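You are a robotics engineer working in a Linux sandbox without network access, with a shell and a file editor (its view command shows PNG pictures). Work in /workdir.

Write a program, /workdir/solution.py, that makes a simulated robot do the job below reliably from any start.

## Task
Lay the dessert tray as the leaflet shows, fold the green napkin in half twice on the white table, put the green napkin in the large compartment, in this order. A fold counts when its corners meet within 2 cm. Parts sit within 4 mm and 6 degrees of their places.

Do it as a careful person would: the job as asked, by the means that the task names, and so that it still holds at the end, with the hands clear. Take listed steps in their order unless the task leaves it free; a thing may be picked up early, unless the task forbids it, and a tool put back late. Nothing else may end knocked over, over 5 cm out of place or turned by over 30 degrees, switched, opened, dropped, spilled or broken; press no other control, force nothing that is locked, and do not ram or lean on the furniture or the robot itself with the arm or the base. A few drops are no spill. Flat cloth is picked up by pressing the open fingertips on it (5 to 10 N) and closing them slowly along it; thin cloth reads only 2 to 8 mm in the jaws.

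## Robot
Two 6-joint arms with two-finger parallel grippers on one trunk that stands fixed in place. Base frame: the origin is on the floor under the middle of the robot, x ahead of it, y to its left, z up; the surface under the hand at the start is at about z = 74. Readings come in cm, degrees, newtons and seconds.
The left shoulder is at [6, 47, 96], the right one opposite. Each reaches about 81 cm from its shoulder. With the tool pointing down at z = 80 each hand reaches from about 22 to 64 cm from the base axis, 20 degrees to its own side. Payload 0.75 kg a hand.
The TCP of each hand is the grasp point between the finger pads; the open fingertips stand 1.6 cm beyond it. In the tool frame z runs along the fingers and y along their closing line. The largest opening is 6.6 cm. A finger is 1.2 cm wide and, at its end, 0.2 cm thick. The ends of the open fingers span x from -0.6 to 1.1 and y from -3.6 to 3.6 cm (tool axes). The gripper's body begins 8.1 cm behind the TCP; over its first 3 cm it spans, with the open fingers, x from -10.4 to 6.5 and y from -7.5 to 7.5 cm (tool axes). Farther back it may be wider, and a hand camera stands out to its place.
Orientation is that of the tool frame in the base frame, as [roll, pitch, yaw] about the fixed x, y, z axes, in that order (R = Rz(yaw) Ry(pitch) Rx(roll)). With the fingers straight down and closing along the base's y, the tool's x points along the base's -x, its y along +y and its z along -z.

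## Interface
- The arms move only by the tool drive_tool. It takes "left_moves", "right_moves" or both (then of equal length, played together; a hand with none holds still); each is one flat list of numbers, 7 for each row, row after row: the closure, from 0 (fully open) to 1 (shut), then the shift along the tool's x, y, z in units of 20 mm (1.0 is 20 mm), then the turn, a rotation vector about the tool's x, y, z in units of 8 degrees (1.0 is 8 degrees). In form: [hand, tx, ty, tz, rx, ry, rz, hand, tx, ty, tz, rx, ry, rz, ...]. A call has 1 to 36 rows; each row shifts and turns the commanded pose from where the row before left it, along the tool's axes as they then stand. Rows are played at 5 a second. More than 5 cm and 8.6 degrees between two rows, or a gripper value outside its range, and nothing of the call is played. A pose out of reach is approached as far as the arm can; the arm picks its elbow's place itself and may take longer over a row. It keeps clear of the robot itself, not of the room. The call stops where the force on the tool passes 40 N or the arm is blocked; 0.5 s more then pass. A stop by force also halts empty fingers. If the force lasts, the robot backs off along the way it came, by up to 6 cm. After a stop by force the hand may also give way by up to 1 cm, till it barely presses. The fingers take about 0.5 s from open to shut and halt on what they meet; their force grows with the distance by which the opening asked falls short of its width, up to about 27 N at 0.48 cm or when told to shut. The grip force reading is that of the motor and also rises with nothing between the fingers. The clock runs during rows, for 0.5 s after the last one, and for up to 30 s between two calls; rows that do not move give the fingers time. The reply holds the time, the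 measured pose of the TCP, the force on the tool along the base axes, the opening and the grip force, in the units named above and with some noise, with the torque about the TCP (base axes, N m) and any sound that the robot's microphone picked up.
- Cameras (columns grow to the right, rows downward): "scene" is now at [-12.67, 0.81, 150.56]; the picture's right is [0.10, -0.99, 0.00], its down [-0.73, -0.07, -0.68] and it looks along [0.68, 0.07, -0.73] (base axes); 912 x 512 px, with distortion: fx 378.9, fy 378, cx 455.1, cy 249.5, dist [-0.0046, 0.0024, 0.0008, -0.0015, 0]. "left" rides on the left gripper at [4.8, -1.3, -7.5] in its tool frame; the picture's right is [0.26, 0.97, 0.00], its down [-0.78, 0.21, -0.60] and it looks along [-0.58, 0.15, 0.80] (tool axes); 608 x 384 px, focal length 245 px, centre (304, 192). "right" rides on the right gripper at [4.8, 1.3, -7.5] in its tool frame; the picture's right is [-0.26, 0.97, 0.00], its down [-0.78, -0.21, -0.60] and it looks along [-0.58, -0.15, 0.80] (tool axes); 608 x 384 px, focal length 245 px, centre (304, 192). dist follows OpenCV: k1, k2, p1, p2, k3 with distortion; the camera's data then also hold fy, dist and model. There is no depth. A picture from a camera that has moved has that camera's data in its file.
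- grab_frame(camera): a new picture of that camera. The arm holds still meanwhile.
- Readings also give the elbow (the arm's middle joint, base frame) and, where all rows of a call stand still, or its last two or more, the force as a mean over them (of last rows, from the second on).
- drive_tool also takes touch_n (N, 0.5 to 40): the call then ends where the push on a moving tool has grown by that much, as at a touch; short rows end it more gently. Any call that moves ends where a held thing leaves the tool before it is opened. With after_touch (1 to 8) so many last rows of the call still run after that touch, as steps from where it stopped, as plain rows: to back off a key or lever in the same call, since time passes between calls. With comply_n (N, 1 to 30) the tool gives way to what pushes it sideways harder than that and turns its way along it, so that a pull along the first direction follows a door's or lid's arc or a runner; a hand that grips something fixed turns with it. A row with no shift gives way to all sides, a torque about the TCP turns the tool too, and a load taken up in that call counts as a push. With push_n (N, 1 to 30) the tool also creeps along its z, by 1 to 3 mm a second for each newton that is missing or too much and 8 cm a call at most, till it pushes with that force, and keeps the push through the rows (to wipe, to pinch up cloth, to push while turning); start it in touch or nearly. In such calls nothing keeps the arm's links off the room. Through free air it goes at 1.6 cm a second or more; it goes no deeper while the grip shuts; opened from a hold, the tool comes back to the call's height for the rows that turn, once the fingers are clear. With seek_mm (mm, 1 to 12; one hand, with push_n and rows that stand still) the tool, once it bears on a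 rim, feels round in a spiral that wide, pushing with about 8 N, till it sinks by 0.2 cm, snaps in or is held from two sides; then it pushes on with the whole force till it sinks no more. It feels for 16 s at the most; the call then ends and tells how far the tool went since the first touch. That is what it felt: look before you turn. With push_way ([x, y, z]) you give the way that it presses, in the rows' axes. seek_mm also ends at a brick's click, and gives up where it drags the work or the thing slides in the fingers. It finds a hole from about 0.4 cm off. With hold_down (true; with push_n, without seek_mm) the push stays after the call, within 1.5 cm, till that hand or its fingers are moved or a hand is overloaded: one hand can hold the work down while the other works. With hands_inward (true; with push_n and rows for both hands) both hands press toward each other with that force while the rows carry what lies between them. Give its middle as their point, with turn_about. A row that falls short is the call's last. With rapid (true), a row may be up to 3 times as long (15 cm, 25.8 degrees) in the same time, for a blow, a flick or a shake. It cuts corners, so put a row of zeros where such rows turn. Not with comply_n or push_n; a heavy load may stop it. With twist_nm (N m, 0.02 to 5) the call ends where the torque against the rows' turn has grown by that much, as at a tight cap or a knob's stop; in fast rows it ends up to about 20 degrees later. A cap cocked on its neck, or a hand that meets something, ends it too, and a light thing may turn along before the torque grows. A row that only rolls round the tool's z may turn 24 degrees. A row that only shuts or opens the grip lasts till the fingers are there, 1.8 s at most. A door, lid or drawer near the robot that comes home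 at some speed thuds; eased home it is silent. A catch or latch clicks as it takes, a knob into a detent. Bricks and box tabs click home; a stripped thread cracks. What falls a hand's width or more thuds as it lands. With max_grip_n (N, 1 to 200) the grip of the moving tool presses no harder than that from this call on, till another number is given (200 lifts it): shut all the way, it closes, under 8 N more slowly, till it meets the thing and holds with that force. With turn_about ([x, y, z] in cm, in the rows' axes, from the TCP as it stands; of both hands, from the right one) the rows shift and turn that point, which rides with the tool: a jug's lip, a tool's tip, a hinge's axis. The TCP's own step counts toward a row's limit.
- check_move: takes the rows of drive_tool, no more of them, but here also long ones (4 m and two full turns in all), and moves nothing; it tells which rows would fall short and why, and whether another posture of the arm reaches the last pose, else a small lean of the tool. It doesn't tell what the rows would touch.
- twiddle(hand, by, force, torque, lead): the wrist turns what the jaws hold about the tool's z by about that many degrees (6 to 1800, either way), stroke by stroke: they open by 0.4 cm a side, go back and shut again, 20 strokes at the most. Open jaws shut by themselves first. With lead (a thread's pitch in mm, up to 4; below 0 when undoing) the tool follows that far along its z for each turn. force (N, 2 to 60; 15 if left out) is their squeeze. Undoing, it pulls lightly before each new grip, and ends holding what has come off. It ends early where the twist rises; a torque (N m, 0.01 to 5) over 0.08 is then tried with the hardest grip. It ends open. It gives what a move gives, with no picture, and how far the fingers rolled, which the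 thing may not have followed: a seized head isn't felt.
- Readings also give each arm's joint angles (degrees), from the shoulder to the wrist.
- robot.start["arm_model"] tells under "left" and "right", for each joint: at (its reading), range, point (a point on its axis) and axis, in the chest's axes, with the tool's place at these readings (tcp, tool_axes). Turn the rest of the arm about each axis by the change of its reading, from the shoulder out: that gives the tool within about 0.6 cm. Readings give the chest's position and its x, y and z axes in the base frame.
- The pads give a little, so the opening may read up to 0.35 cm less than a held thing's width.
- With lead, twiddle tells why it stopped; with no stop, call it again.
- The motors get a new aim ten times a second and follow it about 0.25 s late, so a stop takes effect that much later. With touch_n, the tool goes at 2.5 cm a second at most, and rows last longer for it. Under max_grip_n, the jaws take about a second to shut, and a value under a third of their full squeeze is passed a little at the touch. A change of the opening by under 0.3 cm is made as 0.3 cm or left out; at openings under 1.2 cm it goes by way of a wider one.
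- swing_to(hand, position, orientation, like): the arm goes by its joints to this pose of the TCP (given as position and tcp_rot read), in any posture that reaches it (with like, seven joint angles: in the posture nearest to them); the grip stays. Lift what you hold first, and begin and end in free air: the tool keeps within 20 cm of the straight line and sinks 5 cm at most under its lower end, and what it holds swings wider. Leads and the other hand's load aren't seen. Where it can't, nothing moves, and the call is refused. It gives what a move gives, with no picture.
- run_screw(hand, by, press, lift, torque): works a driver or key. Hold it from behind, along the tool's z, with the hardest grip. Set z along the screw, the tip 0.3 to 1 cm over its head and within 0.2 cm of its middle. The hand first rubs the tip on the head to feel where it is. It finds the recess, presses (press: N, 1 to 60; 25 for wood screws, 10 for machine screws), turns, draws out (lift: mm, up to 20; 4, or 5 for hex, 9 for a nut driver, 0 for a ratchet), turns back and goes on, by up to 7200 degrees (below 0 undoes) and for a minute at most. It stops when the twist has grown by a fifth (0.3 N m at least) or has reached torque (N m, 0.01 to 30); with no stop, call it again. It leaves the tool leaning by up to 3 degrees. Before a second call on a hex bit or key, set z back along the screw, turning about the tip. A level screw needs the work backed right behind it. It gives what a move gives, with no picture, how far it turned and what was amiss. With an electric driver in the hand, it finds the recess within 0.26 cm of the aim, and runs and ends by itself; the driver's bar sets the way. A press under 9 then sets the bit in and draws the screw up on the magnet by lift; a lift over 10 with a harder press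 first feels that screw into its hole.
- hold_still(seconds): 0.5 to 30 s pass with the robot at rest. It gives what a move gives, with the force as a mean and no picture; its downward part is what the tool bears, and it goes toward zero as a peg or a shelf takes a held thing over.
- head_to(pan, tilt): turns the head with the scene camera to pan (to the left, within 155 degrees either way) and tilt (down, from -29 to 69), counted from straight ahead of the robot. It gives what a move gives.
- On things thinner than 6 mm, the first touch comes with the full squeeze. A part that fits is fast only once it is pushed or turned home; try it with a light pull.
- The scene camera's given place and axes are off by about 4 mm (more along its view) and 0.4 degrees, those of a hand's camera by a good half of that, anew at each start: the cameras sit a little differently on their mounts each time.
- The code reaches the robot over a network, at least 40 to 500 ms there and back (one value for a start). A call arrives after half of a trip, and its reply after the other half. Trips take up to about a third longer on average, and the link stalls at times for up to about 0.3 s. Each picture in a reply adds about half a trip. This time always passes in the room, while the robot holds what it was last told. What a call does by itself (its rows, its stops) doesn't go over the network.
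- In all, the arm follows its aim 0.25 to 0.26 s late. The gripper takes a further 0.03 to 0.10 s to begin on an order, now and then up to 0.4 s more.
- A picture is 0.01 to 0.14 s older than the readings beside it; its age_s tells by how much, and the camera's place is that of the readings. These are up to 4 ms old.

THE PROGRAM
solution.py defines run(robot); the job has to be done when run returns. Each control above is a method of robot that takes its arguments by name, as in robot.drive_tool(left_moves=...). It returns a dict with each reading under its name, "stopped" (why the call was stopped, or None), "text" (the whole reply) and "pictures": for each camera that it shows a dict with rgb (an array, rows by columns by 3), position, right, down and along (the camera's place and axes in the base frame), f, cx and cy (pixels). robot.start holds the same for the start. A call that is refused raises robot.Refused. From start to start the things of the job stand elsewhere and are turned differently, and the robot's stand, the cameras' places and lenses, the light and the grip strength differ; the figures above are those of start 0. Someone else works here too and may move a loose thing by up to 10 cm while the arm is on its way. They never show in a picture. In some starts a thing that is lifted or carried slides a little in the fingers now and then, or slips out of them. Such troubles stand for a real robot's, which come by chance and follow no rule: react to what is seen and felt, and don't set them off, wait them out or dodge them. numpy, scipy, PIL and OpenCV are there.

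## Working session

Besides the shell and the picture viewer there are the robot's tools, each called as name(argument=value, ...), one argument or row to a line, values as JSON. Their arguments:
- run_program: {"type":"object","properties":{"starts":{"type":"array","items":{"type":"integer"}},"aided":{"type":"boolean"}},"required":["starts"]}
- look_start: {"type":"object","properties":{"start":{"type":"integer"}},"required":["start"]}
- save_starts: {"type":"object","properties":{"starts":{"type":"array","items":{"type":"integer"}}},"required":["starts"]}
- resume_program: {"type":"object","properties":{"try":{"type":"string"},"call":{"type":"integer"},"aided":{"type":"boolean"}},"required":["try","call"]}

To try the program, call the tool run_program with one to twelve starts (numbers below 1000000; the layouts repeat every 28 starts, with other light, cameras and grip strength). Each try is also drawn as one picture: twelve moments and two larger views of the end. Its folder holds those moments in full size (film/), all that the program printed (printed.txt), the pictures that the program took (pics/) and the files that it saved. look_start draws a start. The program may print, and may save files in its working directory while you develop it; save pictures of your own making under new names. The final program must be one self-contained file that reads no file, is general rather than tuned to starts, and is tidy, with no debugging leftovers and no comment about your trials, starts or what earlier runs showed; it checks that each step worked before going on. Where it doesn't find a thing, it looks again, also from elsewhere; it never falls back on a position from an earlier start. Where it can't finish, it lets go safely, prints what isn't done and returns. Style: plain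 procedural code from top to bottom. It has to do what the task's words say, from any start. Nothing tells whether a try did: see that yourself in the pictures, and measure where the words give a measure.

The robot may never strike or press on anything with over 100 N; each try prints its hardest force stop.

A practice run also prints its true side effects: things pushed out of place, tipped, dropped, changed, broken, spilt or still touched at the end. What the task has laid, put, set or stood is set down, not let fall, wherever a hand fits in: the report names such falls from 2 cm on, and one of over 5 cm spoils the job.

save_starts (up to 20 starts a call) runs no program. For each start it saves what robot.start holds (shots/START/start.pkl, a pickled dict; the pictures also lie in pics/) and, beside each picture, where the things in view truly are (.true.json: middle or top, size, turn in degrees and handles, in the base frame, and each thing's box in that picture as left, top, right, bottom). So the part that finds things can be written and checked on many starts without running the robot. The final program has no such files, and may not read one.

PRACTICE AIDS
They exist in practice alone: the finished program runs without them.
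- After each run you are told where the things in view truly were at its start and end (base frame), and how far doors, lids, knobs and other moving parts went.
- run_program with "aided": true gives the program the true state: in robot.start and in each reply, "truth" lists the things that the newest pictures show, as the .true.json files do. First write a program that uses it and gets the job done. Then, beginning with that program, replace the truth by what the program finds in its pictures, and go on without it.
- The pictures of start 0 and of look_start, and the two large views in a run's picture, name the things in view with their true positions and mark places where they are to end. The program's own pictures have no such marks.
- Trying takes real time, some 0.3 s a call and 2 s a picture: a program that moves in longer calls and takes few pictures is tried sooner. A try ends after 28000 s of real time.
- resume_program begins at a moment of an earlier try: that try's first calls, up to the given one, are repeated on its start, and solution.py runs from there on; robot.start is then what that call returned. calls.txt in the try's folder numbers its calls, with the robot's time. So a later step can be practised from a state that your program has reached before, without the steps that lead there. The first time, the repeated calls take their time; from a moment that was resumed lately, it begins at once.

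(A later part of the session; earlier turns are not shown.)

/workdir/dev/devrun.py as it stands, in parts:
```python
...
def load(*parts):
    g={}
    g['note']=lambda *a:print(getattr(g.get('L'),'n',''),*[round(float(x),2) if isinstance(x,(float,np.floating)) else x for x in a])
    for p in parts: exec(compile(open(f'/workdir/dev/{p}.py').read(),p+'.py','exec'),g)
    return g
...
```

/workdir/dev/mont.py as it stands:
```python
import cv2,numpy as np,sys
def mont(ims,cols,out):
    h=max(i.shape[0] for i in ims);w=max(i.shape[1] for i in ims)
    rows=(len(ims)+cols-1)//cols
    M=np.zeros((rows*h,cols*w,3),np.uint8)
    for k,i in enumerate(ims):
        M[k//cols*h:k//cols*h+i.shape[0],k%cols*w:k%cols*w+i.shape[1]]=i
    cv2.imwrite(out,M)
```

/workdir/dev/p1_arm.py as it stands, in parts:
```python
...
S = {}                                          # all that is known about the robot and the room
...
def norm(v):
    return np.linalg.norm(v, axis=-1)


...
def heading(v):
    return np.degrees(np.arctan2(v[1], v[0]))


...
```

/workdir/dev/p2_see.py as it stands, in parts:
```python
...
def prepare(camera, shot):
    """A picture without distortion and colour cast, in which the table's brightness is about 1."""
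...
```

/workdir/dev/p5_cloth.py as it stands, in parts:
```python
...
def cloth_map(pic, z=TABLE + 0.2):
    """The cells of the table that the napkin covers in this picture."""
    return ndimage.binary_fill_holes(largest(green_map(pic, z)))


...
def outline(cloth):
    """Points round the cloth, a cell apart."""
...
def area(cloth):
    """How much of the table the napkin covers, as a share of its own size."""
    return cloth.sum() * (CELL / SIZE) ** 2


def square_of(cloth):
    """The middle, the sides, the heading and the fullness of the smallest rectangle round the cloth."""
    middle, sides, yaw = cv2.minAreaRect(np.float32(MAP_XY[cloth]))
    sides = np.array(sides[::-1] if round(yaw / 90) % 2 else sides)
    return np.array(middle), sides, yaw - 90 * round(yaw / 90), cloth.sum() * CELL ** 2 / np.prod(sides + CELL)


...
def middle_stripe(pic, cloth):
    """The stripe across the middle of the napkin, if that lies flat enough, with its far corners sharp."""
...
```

View /workdir/dev/a.png

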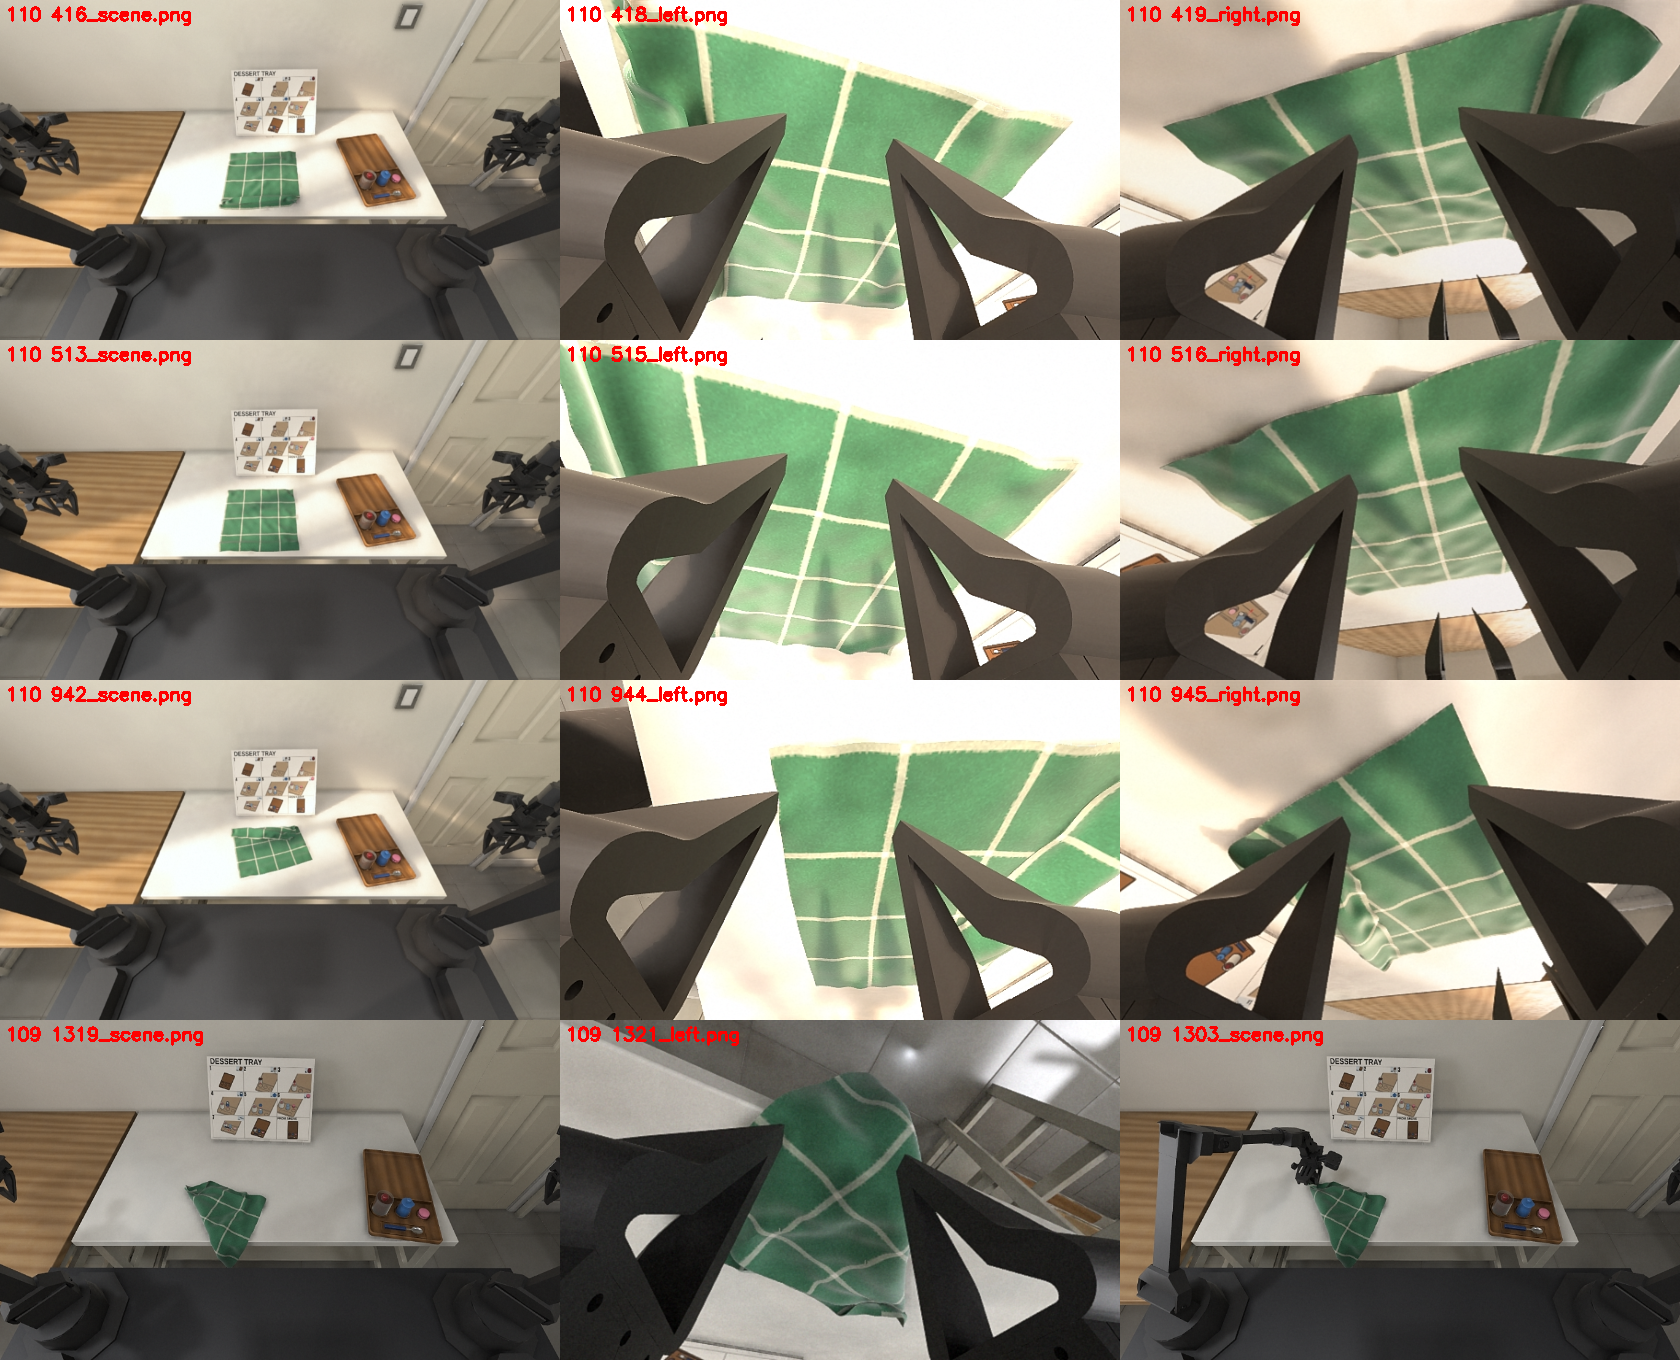

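```bash
cd /workdir/dev; grep -n 'S\["edge"\]' p2_see.py p1_arm.py p3_parts.py | head; python - <<'EOF'
import cv2,glob,numpy as np
from mont import mont
np.set_printoptions(precision=0,suppress=True)
def whites(f):
    some=cv2.GaussianBlur(np.float32(cv2.imread(f)[...,::-1]),(0,0),.7)[::4,::4].reshape(-1,3);out=[]
    base=(some.min(1) > 0.62 * some.max(1)) & (some[:, 1] > 80) & (some.max(1) < 250)
    for m in (base,base&(some[:,1]<1.12*some[:,::2].max(1))):
        pale=some[m];out.append(np.median(pale[pale[:, 1] >= np.median(pale[:, 1])], axis=0) if len(pale)>300 else np.ones(3))
    return out
for n in ('418_left','515_left','944_left','945_right'): print(n,whites(f'/workdir/runs/066_start110/pics/{n}.png'))
for s in range(101,113):
    fs=sorted(glob.glob(f'/workdir/runs/066_start{s}/pics/*.png'))[::6];W=np.array([whites(f) for f in fs]);d=abs(np.log(W[:,0]/W[:,1])).max(1)
    print(s,len(fs),'changed>3%',[(f.split('/')[-1][:-4],*w) for f,w,x in zip(fs,W,d) if x>.03][:3],(d>.03).sum(),'green ratio',round(float((W[:,1,1]/W[:,1,::2].max(1)).max()),2))
o=[]
for s,n in ((102,1105),(106,560),(106,782),(107,781),(108,522),(104,878),(101,800),(101,1176),(101,1293),(104,1212),(108,1019),(109,696)):
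    for k,h in ((2,'left'),(1,'right')):
        im=cv2.imread(f'/workdir/runs/066_start{s}/pics/{n-k:03d}_{h}.png')
        if im is None: im=np.zeros((384,608,3),np.uint8)
        o.append(cv2.putText(cv2.resize(im,(456,288)),f'{s} {n} {h}',(5,20),0,.6,(0,0,255),2))
mont(o,4,'a.png')
EOF
```

```text
p3_parts.py:261:    free = (before_leaflet(ground) > -2) & (ground[..., 0] > S["edge"] - 3) & (abs(ground[..., 1]) < 66)
p3_parts.py:262:    free &= ground[..., 0] < S["edge"] + 60
p3_parts.py:321:    S["edge"], S["leaflet"] = find_table_edge(pics[0]), find_leaflet(pics[0])
418_left [array([146., 189., 135.], dtype=float32), array([183., 189., 156.], dtype=float32)]
515_left [array([144., 194., 138.], dtype=float32), array([160., 153., 130.], dtype=float32)]
944_left [array([138., 182., 130.], dtype=float32), array([188., 195., 159.], dtype=float32)]
945_right [array([224., 207., 182.], dtype=float32), array([235., 216., 196.], dtype=float32)]
101 54 changed>3% [('1058_right', array([181., 167., 149.], dtype=float32), array([188., 175., 157.], dtype=float32)), ('1220_right', array([196., 181., 160.], dtype=float32), array([203., 185., 164.], dtype=float32)), ('1276_right', array([212., 194., 173.], dtype=float32), array([224., 204., 178.], dtype=float32))] 14 green ratio 0.94
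102 45 changed>3% [('1017_left', array([211., 209., 207.], dtype=float32), array([218., 217., 216.], dtype=float32)), ('1224_right', array([206., 197., 189.], dtype=float32), array([217., 209., 204.], dtype=float32)), ('1252_right', array([213., 204., 196.], dtype=float32), array([220., 211., 204.], dtype=float32))] 4 green ratio 1.0
103 28 changed>3% [] 0 green ratio 0.96
104 45 changed>3% [('1166_right', array([204., 195., 178.], dtype=float32), array([224., 214., 196.], dtype=float32)), ('1193_left', array([201., 195., 182.], dtype=float32), array([215., 209., 195.], dtype=float32)), ('437_left', array([220., 213., 202.], dtype=float32), array([228., 220., 208.], dtype=float32))] 11 green ratio 0.99
105 40 changed>3% [('1034_right', array([161., 158., 149.], dtype=float32), array([167., 164., 155.], dtype=float32)), ('1093_right', array([159., 154., 144.], dtype=float32), array([165., 161., 149.], dtype=float32)), ('1128_right', array([168., 164., 153.], dtype=float32), array([171., 168., 157.], dtype=float32))] 3 green ratio 0.99
106 40 changed>3% [('1139_right', array([205., 188., 167.], dtype=float32), array([213., 197., 176.], dtype=float32)), ('1168_right', array([209., 191., 171.], dtype=float32), array([218., 202., 181.], dtype=float32)), ('498_right', array([221., 203., 182.], dtype=float32), array([227., 211., 190.], dtype=float32))] 6 green ratio 0.96
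107 39 changed>3% [('1018_right', array([182., 169., 151.], dtype=float32), array([198., 183., 164.], dtype=float32)), ('1048_left', array([197., 185., 167.], dtype=float32), array([213., 198., 177.], dtype=float32)), ('842_right', array([178., 164., 142.], dtype=float32), array([183., 168., 146.], dtype=float32))] 3 green ratio 0.94
108 44 changed>3% [('469_left', array([197., 173., 142.], dtype=float32), array([208., 184., 151.], dtype=float32)), ('496_right', array([150., 143., 124.], dtype=float32), array([154., 147., 129.], dtype=float32))] 2 green ratio 0.96
109 51 changed>3% [('679_left', array([201., 197., 189.], dtype=float32), array([209., 205., 197.], dtype=float32)), ('804_right', array([204., 205., 198.], dtype=float32), array([213., 215., 208.], dtype=float32)), ('834_right', array([195., 196., 188.], dtype=float32), array([205., 205., 197.], dtype=float32))] 3 green ratio 1.01
110 59 changed>3% [('1007_right', array([223., 205., 181.], dtype=float32), array([235., 216., 195.], dtype=float32)), ('1021_right', array([233., 216., 194.], dtype=float32), array([235., 223., 202.], dtype=float32)), ('1035_right', array([225., 209., 188.], dtype=float32), array([227., 216., 195.], dtype=float32))] 23 green ratio 1.06
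111 20 changed>3% [('431_left', array([208., 192., 172.], dtype=float32), array([219., 202., 181.], dtype=float32)), ('461_right', array([199., 178., 153.], dtype=float32), array([208., 184., 161.], dtype=float32))] 2 green ratio 0.93
112 48 changed>3% [('1087_left', array([222., 208., 189.], dtype=float32), array([235., 220., 200.], dtype=float32)), ('1113_left', array([225., 211., 193.], dtype=float32), array([239., 224., 205.], dtype=float32)), ('1143_left', array([226., 212., 193.], dtype=float32), array([234., 220., 202.], dtype=float32))] 12 green ratio 0.96
```

View /workdir/dev/a.png

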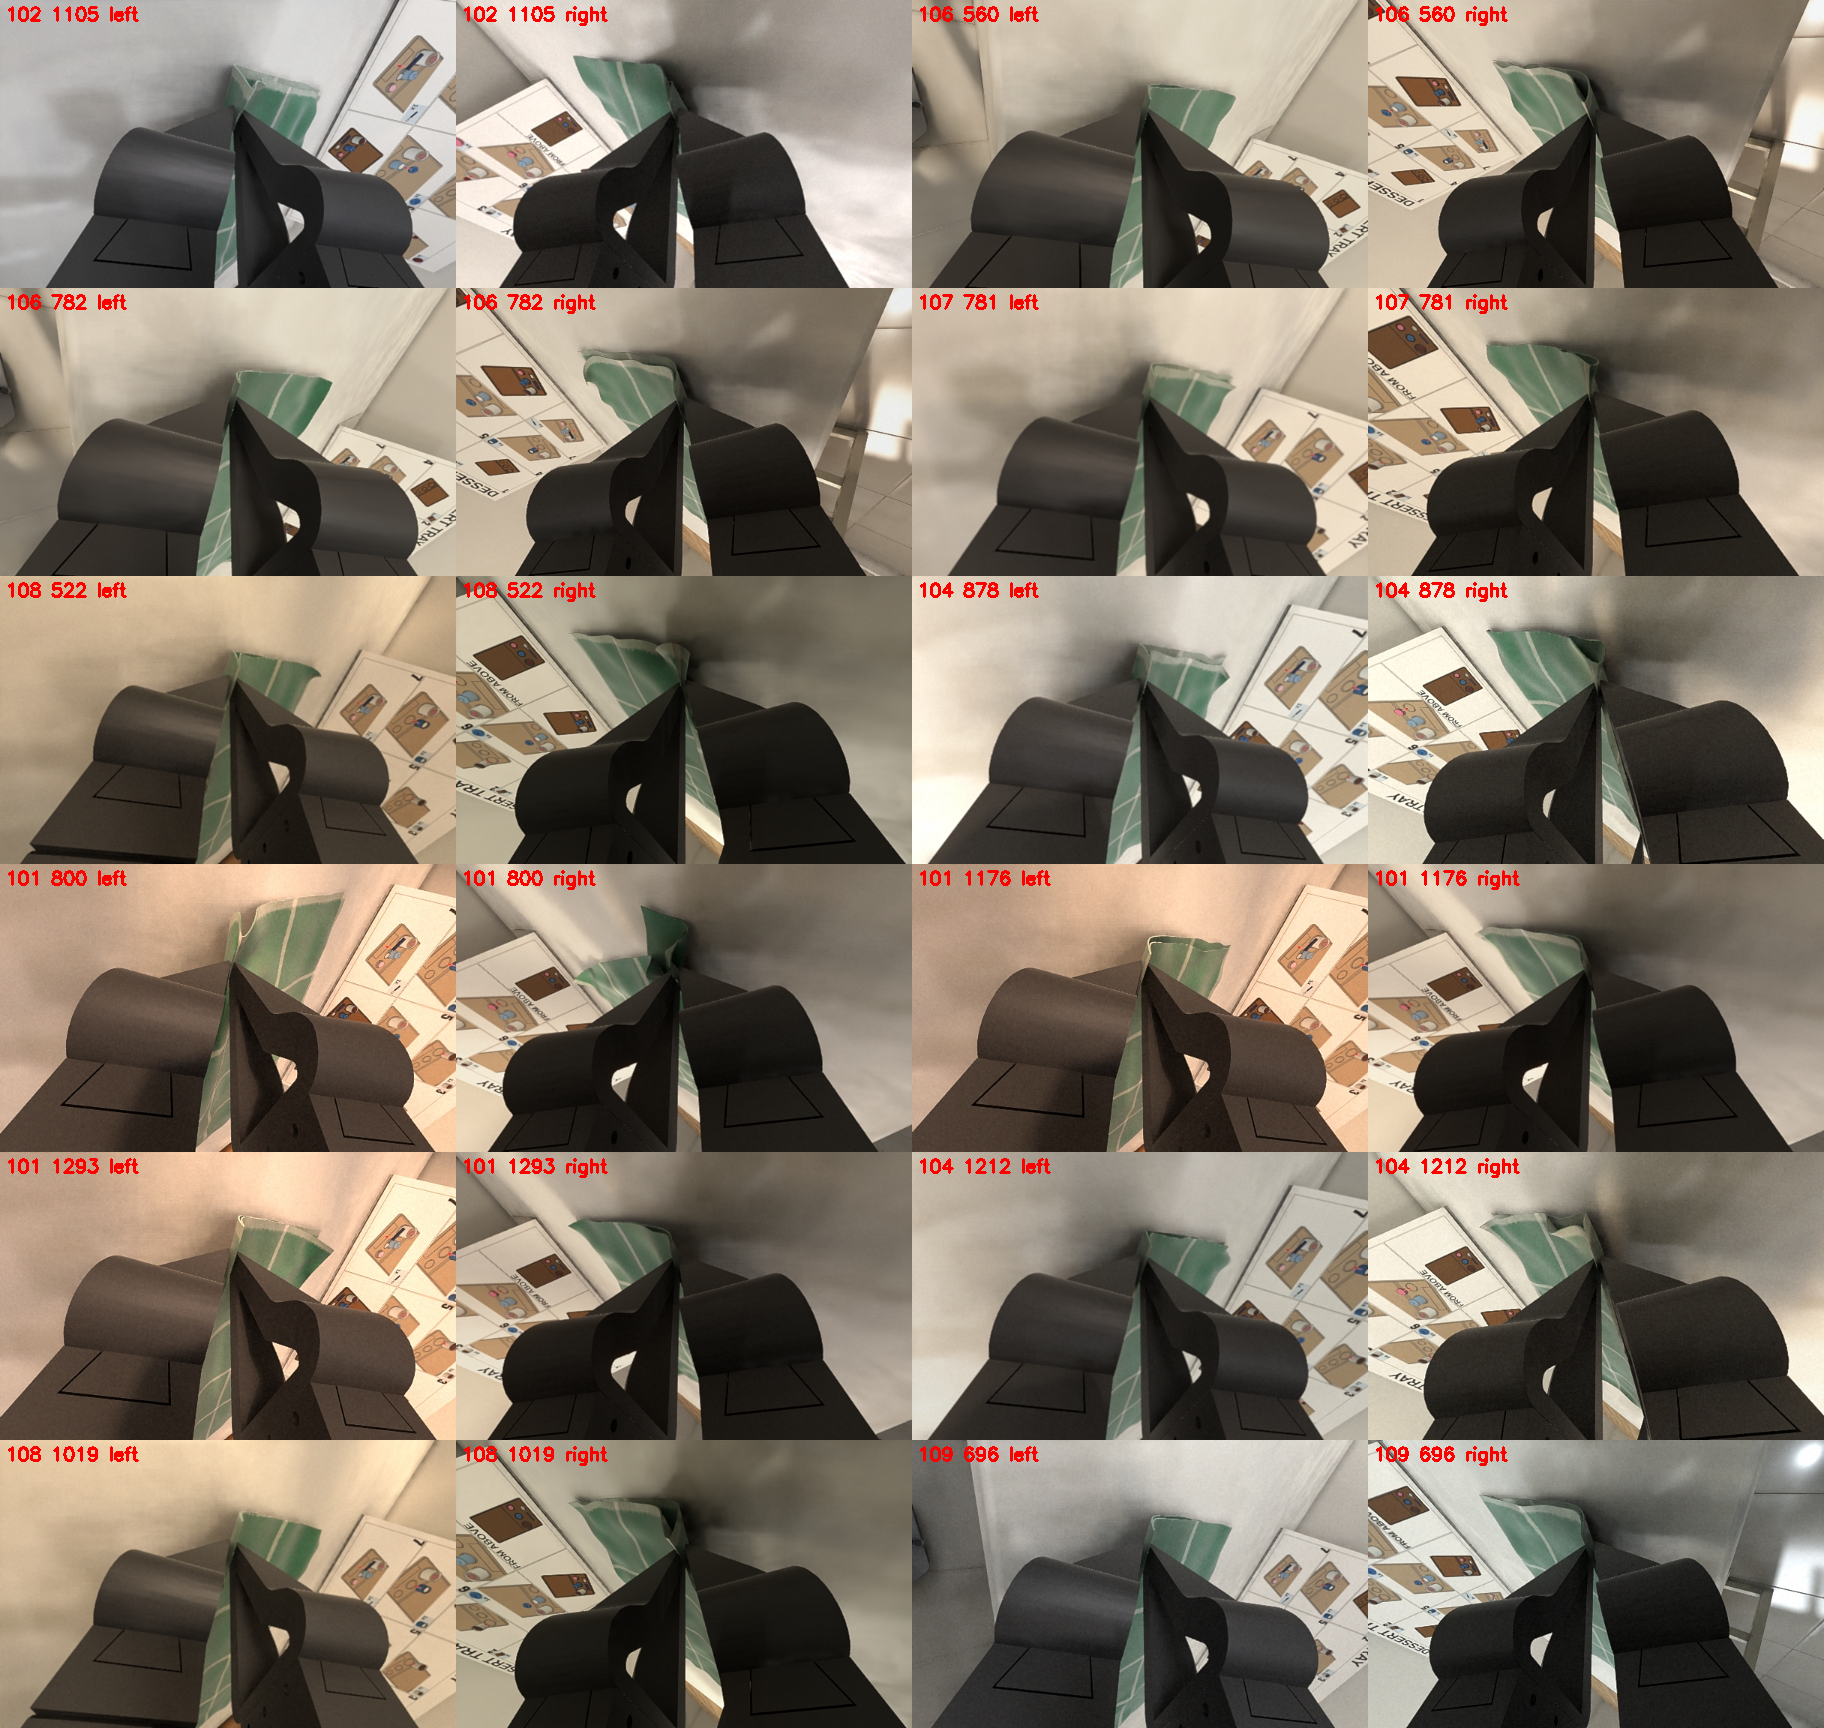

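```bash
cd /workdir/dev; grep -n '"white"' p1_arm.py p2_see.py p3_parts.py | head -4; grep -h INSIDE ../runs/06[1-4]*/out.txt | cut -c1-70; cat > fin2.py <<'EOF'
import cv2,numpy as np,json,pickle,devrun
from multiprocessing import Pool
g=devrun.load('p1_arm','p2_see','p3_parts','p4_lay','p5_cloth','p6_fold');S=g['S'];globals().update({k:v for k,v in g.items() if k[0]!='_'})
log=pickle.load(open('/workdir/runs/064_start3/log.pkl','rb'));e=[e for e in log if e[0]=='pic'][-1];S.update(pickle.loads(e[3]['S']));S['reply']=e[4];del log
S['error']={k:0*v for k,v in S['error'].items()};S['tolerance']=1.8
R=pickle.load(open('/tmp/fin.pkl','rb'))
def get(s,n,cam='scene'):
    f=f'/workdir/runs/066_start{s}/pics/{n:03d}_{cam}';c=json.load(open(f+'.json'));c['rgb']=cv2.imread(f+'.png')[...,::-1];return prepare(cam,c)
def one(s):
    out=[]
    for (n,im),(n2,im2) in zip(R[s],R[s][1:]):
        f=np.float32(im);a=(f[...,1]>1.15*f[...,2]).sum()/16/33.4**2;dark=lambda im:(im[:120].max(2)<50).sum()>400
        if a<0.4 or dark(im) or s==110 or s==109 and n>1310: continue
        pic=get(s,n);cloth=cloth_map(pic);ring=outline(cloth);near=[ring[(ring@[1,-k]).argmin()] for k in(1,-1)];N=[]
        g['note']=lambda *a:N.append(' '.join(str(np.round(x,1)) if not isinstance(x,str) else x[0] for x in a))
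        ok=area(cloth)>.7 and middle_stripe(pic,cloth) is not None
        if dark(im2) and n2-n<13 and norm(near[0]-near[1])>28: out.append(f"LOST {s}:{n} a{area(cloth):.2f} apart {norm(near[0]-near[1]):.1f} full {square_of(cloth)[3]:.2f} yaw {heading(near[0]-near[1])-90:.0f}")
        elif area(cloth)>.6 and 12<n2-n<17 and ring[:,0].min()<{102:22.5,104:22.5,107:22.5,108:22.5,112:22.5,106:32.5,109:32.5}.get(s,27.5)+5.5: out.append(f"{s}:{n} a{area(cloth):.2f} {ok} "+' '.join(N))
    return out
if __name__=='__main__':
    with Pool(2) as p: print('\n'.join(sorted(sum(p.map(one,range(101,113),1),[]))))
EOF
time timeout 100 python fin2.py
```

```text
p2_see.py:26:        S["white"][camera] = np.median(pale[pale[:, 1] >= np.median(pale[:, 1])], axis=0)
p2_see.py:27:    rgb = rgb / S["white"][camera]
450 INSIDE [-10.81  -9.71] [6.24 7.83]
459 INSIDE [-10.04  -9.42] [8.72 9.11]
517 INSIDE [-19.48  -8.85] [7.43 9.67]
541 INSIDE [-8.35 -8.16] [8.65 9.25]
291 INSIDE [-10.09  -8.99] [6.93 9.46] 81.63
238 INSIDE [-8.55 -9.06] [10.72  8.73] 75.14
249 INSIDE [-9.32 -8.9 ] [9.49 8.86] 76.61
264 INSIDE [-7.87 -8.74] [9.87 8.98] 76.2
353 INSIDE [-8.26 -9.6 ] [10.34  9.22] 77.2
438 INSIDE [-9.06 -9.36] [ 9.83 10.16] 82.87
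244 INSIDE [-5.88 -9.65] [10.24  8.19] 90.0
189 INSIDE [-8.37 -7.9 ] [ 9.78 10.89] 75.68
201 INSIDE [-8.78 -9.02] [9.26 9.82] 76.76
205 INSIDE [-8.82 -9.65] [10.71  9.62] 68.96
216 INSIDE [-9.68 -9.6 ] [9.72 9.71] 69.44
403 INSIDE [ -6.54 -10.  ] [11.48  9.72] 78.69
414 INSIDE [-9.3  -9.76] [9.57 9.83] 81.87
101:1001 a0.82 False F [29.  33.6] 3.0 0.9 32.4 [0.4 0.2] S 32.6 1.0 90.7 [ 8.6  8.4 10.9  9.8]
101:1245 a0.79 False F [30.8 32.6] 10.3 0.9 31.1 [0.3 1. ] S 32.3 4.1 88.8 [8.6 5.6 8.3 8.4]
101:1259 a0.82 False F [28.6 33.4] 0.8 0.9 32.8 [0.3 0.6] S 32.6 0.4 91.6 [11.1 10.1  8.4  8.7]
101:1396 a0.81 False F [29.6 33.3] 4.5 0.9 31.2 [0.2 1.7] S 33.0 0.9 92.3 [ 9.9  5.6  8.3 13.8]
101:1477 a0.83 False F [29.2 33.7] -2.0 0.9 32.8 [0.3 0.8] S 33.3 2.9 80.1 [ 8.4  7.7 10.5  8.2]
101:1491 a0.88 False F [30.7 33. ] -0.0 1.0 32.8 [0.2 0.1] S 33.1 0.0 90.7 [9.3 8.8 8.6 9.1]
101:683 a0.83 False F [29.1 33.1] 3.0 0.9 32.7 [0.2 0.3] S 32.7 0.6 91.5 [10.2 11.1  8.5  8.3]
101:697 a0.90 True F [32.3 33.5] -2.5 0.9 32.0 [0.1 1.4] S 32.6 0.4 87.2 [7.9 8.1 8.6 8.6]
101:711 a0.84 False F [29.1 33.4] 1.5 0.9 33.0 [0.3 0.4] S 33.1 0.0 91.4 [11.1 11.1  8.4  8.4]
101:726 a0.89 False F [31.2 33.5] -1.2 0.9 32.4 [0.7 1.7] S 33.2 0.2 85.9 [5.9 5.6 8.1 8.6]
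101:898 a0.80 False F [32.1 32.8] 3.5 0.8 31.1 [0.6 1.1] S 32.0 0.4 90.2 [5.6 5.9 8.4 8.8]
101:912 a0.82 False F [29.4 33.3] 6.1 0.9 32.3 [0.5 1.3] S 33.0 0.9 94.5 [ 9.2 11.1  8.7  8.4]
102:1028 a0.73 False F [28.3 33.8] -2.1 0.8 31.4 [0.6 2.1]
102:1042 a0.82 False F [28.5 33.5] 0.0 0.9 32.1 [0.3 0.6] S 32.8 1.6 85.5 [11.1 11.1  8.4  6.4]
102:1057 a0.81 False F [29.2 33.5] 6.2 0.9 32.6 [0.2 2. ]
102:1193 a0.74 False F [28.  32.1] 3.5 0.9 30.9 [1.  2.1]
102:1207 a0.77 False F [27.4 32.6] -1.7 0.9 32.2 [0.2 1.2] S 31.7 0.5 87.2 [10.6 10.1  8.3  8.3]
102:1221 a0.77 False F [28.  32.8] 0.7 0.9 31.8 [0.7 0.4] S 32.1 0.9 88.6 [ 5.6  9.9 13.8  8.1]
102:1235 a0.80 False F [28.5 33. ] -4.7 0.9 31.7 [1.3 0.5] S 32.5 0.4 86.0 [11.1 10.6  8.3  8.4]
102:893 a0.68 False 
102:907 a0.80 False F [28.3 32.7] -1.9 0.9 31.7 [0.8 0.4] S 31.6 0.0 88.5 [11.1 11.1  8.3  8.4]
102:921 a0.83 False F [29.2 32.6] -1.4 1.0 32.2 [1.  0.1] S 32.5 0.9 88.7 [8.8 9.1 6.3 6.4]
102:936 a0.80 False F [28. 33.] 0.0 1.0 32.0 [1.1 0.3] S 32.7 0.0 89.1 [11.1 11.1  8.4  8.3]
102:950 a0.81 False F [28.9 33.3] 3.5 0.9 32.7 [0.2 2.2]
102:979 a0.81 False F [28.2 33.5] 0.0 0.9 32.7 [0.3 0.4] S 32.7 0.0 89.6 [11.1  5.6  8.4 13.8]
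103:651 a0.74 False F [28.3 32.9] 5.7 0.9 29.6 [1.3 0.2]
104:1163 a0.78 False F [29.1 32.3] -7.1 0.9 31.8 [0.8 1. ] S 31.2 0.0 84.5 [11.1 11.1  8.4  8.4]
104:696 a0.80 True F [31.1 33.1] 4.2 0.9 32.2 [0.7 1.2] S 32.0 0.5 94.9 [8.1 8.3 8.1 8.3]
104:784 a0.76 False F [26.9 33.7] -3.7 0.9 32.3 [0.6 0.7] S 31.9 0.4 86.6 [ 7.6  7.9 11.3 11.6]
105:1003 a0.66 False 
105:1017 a0.77 False F [28.5 32.1] -0.9 0.9 31.8 [0.4 0.6] S 31.5 0.2 85.9 [10.7 10.9  8.5  8.1]
105:1031 a0.62 False 
105:467 a0.64 False 
105:628 a0.63 False 
105:642 a0.70 False F [26.9 32.5] -6.3 0.9 30.5 [0.9 0.1] S 31.6 0.8 83.3 [10.1  6.   8.   8. ]
105:748 a0.64 False 
105:762 a0.72 False F [27.1 32.7] 1.7 0.9 31.4 [0.6 1.1] S 30.9 0.9 88.7 [10.3  9.8  8.1  7.8]
105:791 a0.61 False 
105:974 a0.60 False 
105:989 a0.68 False 
106:1121 a0.65 False 
106:1136 a0.74 False F [27.3 33.8] -1.6 0.9 32.9 [1.2 0.5] S 31.1 0.9 87.9 [10.8  8.9  7.2  8.1]
106:1150 a0.78 False F [28.7 32.8] 3.3 0.9 32.2 [0.2 0.7] S 32.0 0.5 92.2 [10.5 11.1  8.2  8.4]
106:1165 a0.69 False 
106:1181 a0.75 True F [26.8 33.2] 0.0 0.9 32.1 [1.8 0.2] S 32.3 0.4 90.6 [8.1 7.7 8.4 8.5]
106:495 a0.74 False F [29.2 31.4] 5.3 0.9 30.5 [0.3 0.4] S 30.4 2.4 98.0 [ 8.  11.1  6.7  8.3]
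106:509 a0.72 False F [27.6 32.8] 5.6 0.9 32.4 [1.2 0.8] S 31.2 1.4 98.9 [ 8.3 10.4  6.8  8.3]
106:523 a0.83 False F [29.4 33.2] 4.4 0.9 32.2 [0.2 0.1] S 32.1 1.3 89.9 [11.  11.1  8.4  6.9]
106:729 a0.75 False F [28.1 32.5] -1.5 0.9 31.5 [1.3 0.4] S 31.5 1.0 85.1 [11.1  8.5  8.4  8. ]
106:883 a0.71 False F [26.2 32.7] -2.3 0.9 31.1 [0.3 0.6]
106:898 a0.82 False F [29.8 32.8] 0.0 0.9 32.5 [0.4 0.3] S 31.9 0.2 91.8 [11.1 11.1  8.1  8.3]
106:912 a0.66 False 
107:1046 a0.75 True F [27.3 33. ] 2.8 0.9 32.4 [0.3 1.2] S 32.5 0.4 91.9 [8.1 8.  8.3 8.2]
107:743 a0.84 False F [29.9 33.1] 1.0 0.9 32.2 [0.8 0.5] S 32.7 0.4 93.0 [8.6 9.4 7.3 7.1]
107:986 a0.71 False F [27.9 31.7] 5.1 0.9 28.4 [0.5 1.5]
108:453 a0.83 False F [31.3 32.4] -3.0 0.9 31.1 [0.3 2.2]
108:467 a0.81 False F [28.6 32.8] 1.2 1.0 32.3 [0.3 0.2] S 32.3 0.2 91.3 [ 6.8  6.9 11.1 11.4]
109:662 a0.80 False F [29.1 32.8] 6.1 0.9 29.7 [0.3 1.4]
109:816 a0.79 False F [28.  32.8] 0.0 0.9 32.0 [0.3 0.8] S 31.6 1.4 86.8 [ 5.6  6.3 13.5 11.1]
109:831 a0.81 False F [28.9 33. ] -3.9 0.9 32.2 [0.8 0.4] S 32.2 0.0 87.4 [ 9.3 11.1 10.1  8.4]
111:443 a0.80 False F [28.7 33.5] 2.4 0.9 31.5 [0.5 0.7] S 32.0 0.2 93.5 [10.8 11.1  8.4  8.4]
112:1248 a0.83 False F [29.9 33. ] -2.1 0.9 31.7 [0.5 0.6] S 32.5 3.2 95.6 [ 5.6  5.6  8.3 11.8]
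112:589 a0.79 False F [29.4 32.6] -3.2 0.9 31.3 [0.4 0.7] S 32.0 0.0 88.1 [ 9.9 11.1  9.6  8.3]
112:799 a0.79 False F [28.3 33.1] 3.8 0.9 32.4 [0.2 0.5] S 31.2 0.0 93.9 [ 8.6  8.6 10.9 10.9]
LOST 102:993 a0.81 apart 31.5 full 0.91 yaw 3
LOST 105:1046 a0.50 apart 30.9 full 0.87 yaw -8
LOST 105:805 a0.52 apart 31.4 full 0.84 yaw -6
LOST 106:926 a0.49 apart 30.3 full 0.80 yaw 9
LOST 107:1061 a0.56 apart 31.0 full 0.92 yaw 4
LOST 108:1175 a0.52 apart 28.9 full 0.84 yaw 23
LOST 108:621 a0.61 apart 29.2 full 0.84 yaw -5
LOST 109:957 a0.43 apart 39.8 full 0.63 yaw 1
real	0m11.460s
user	0m18.433s
sys	0m1.230s
```

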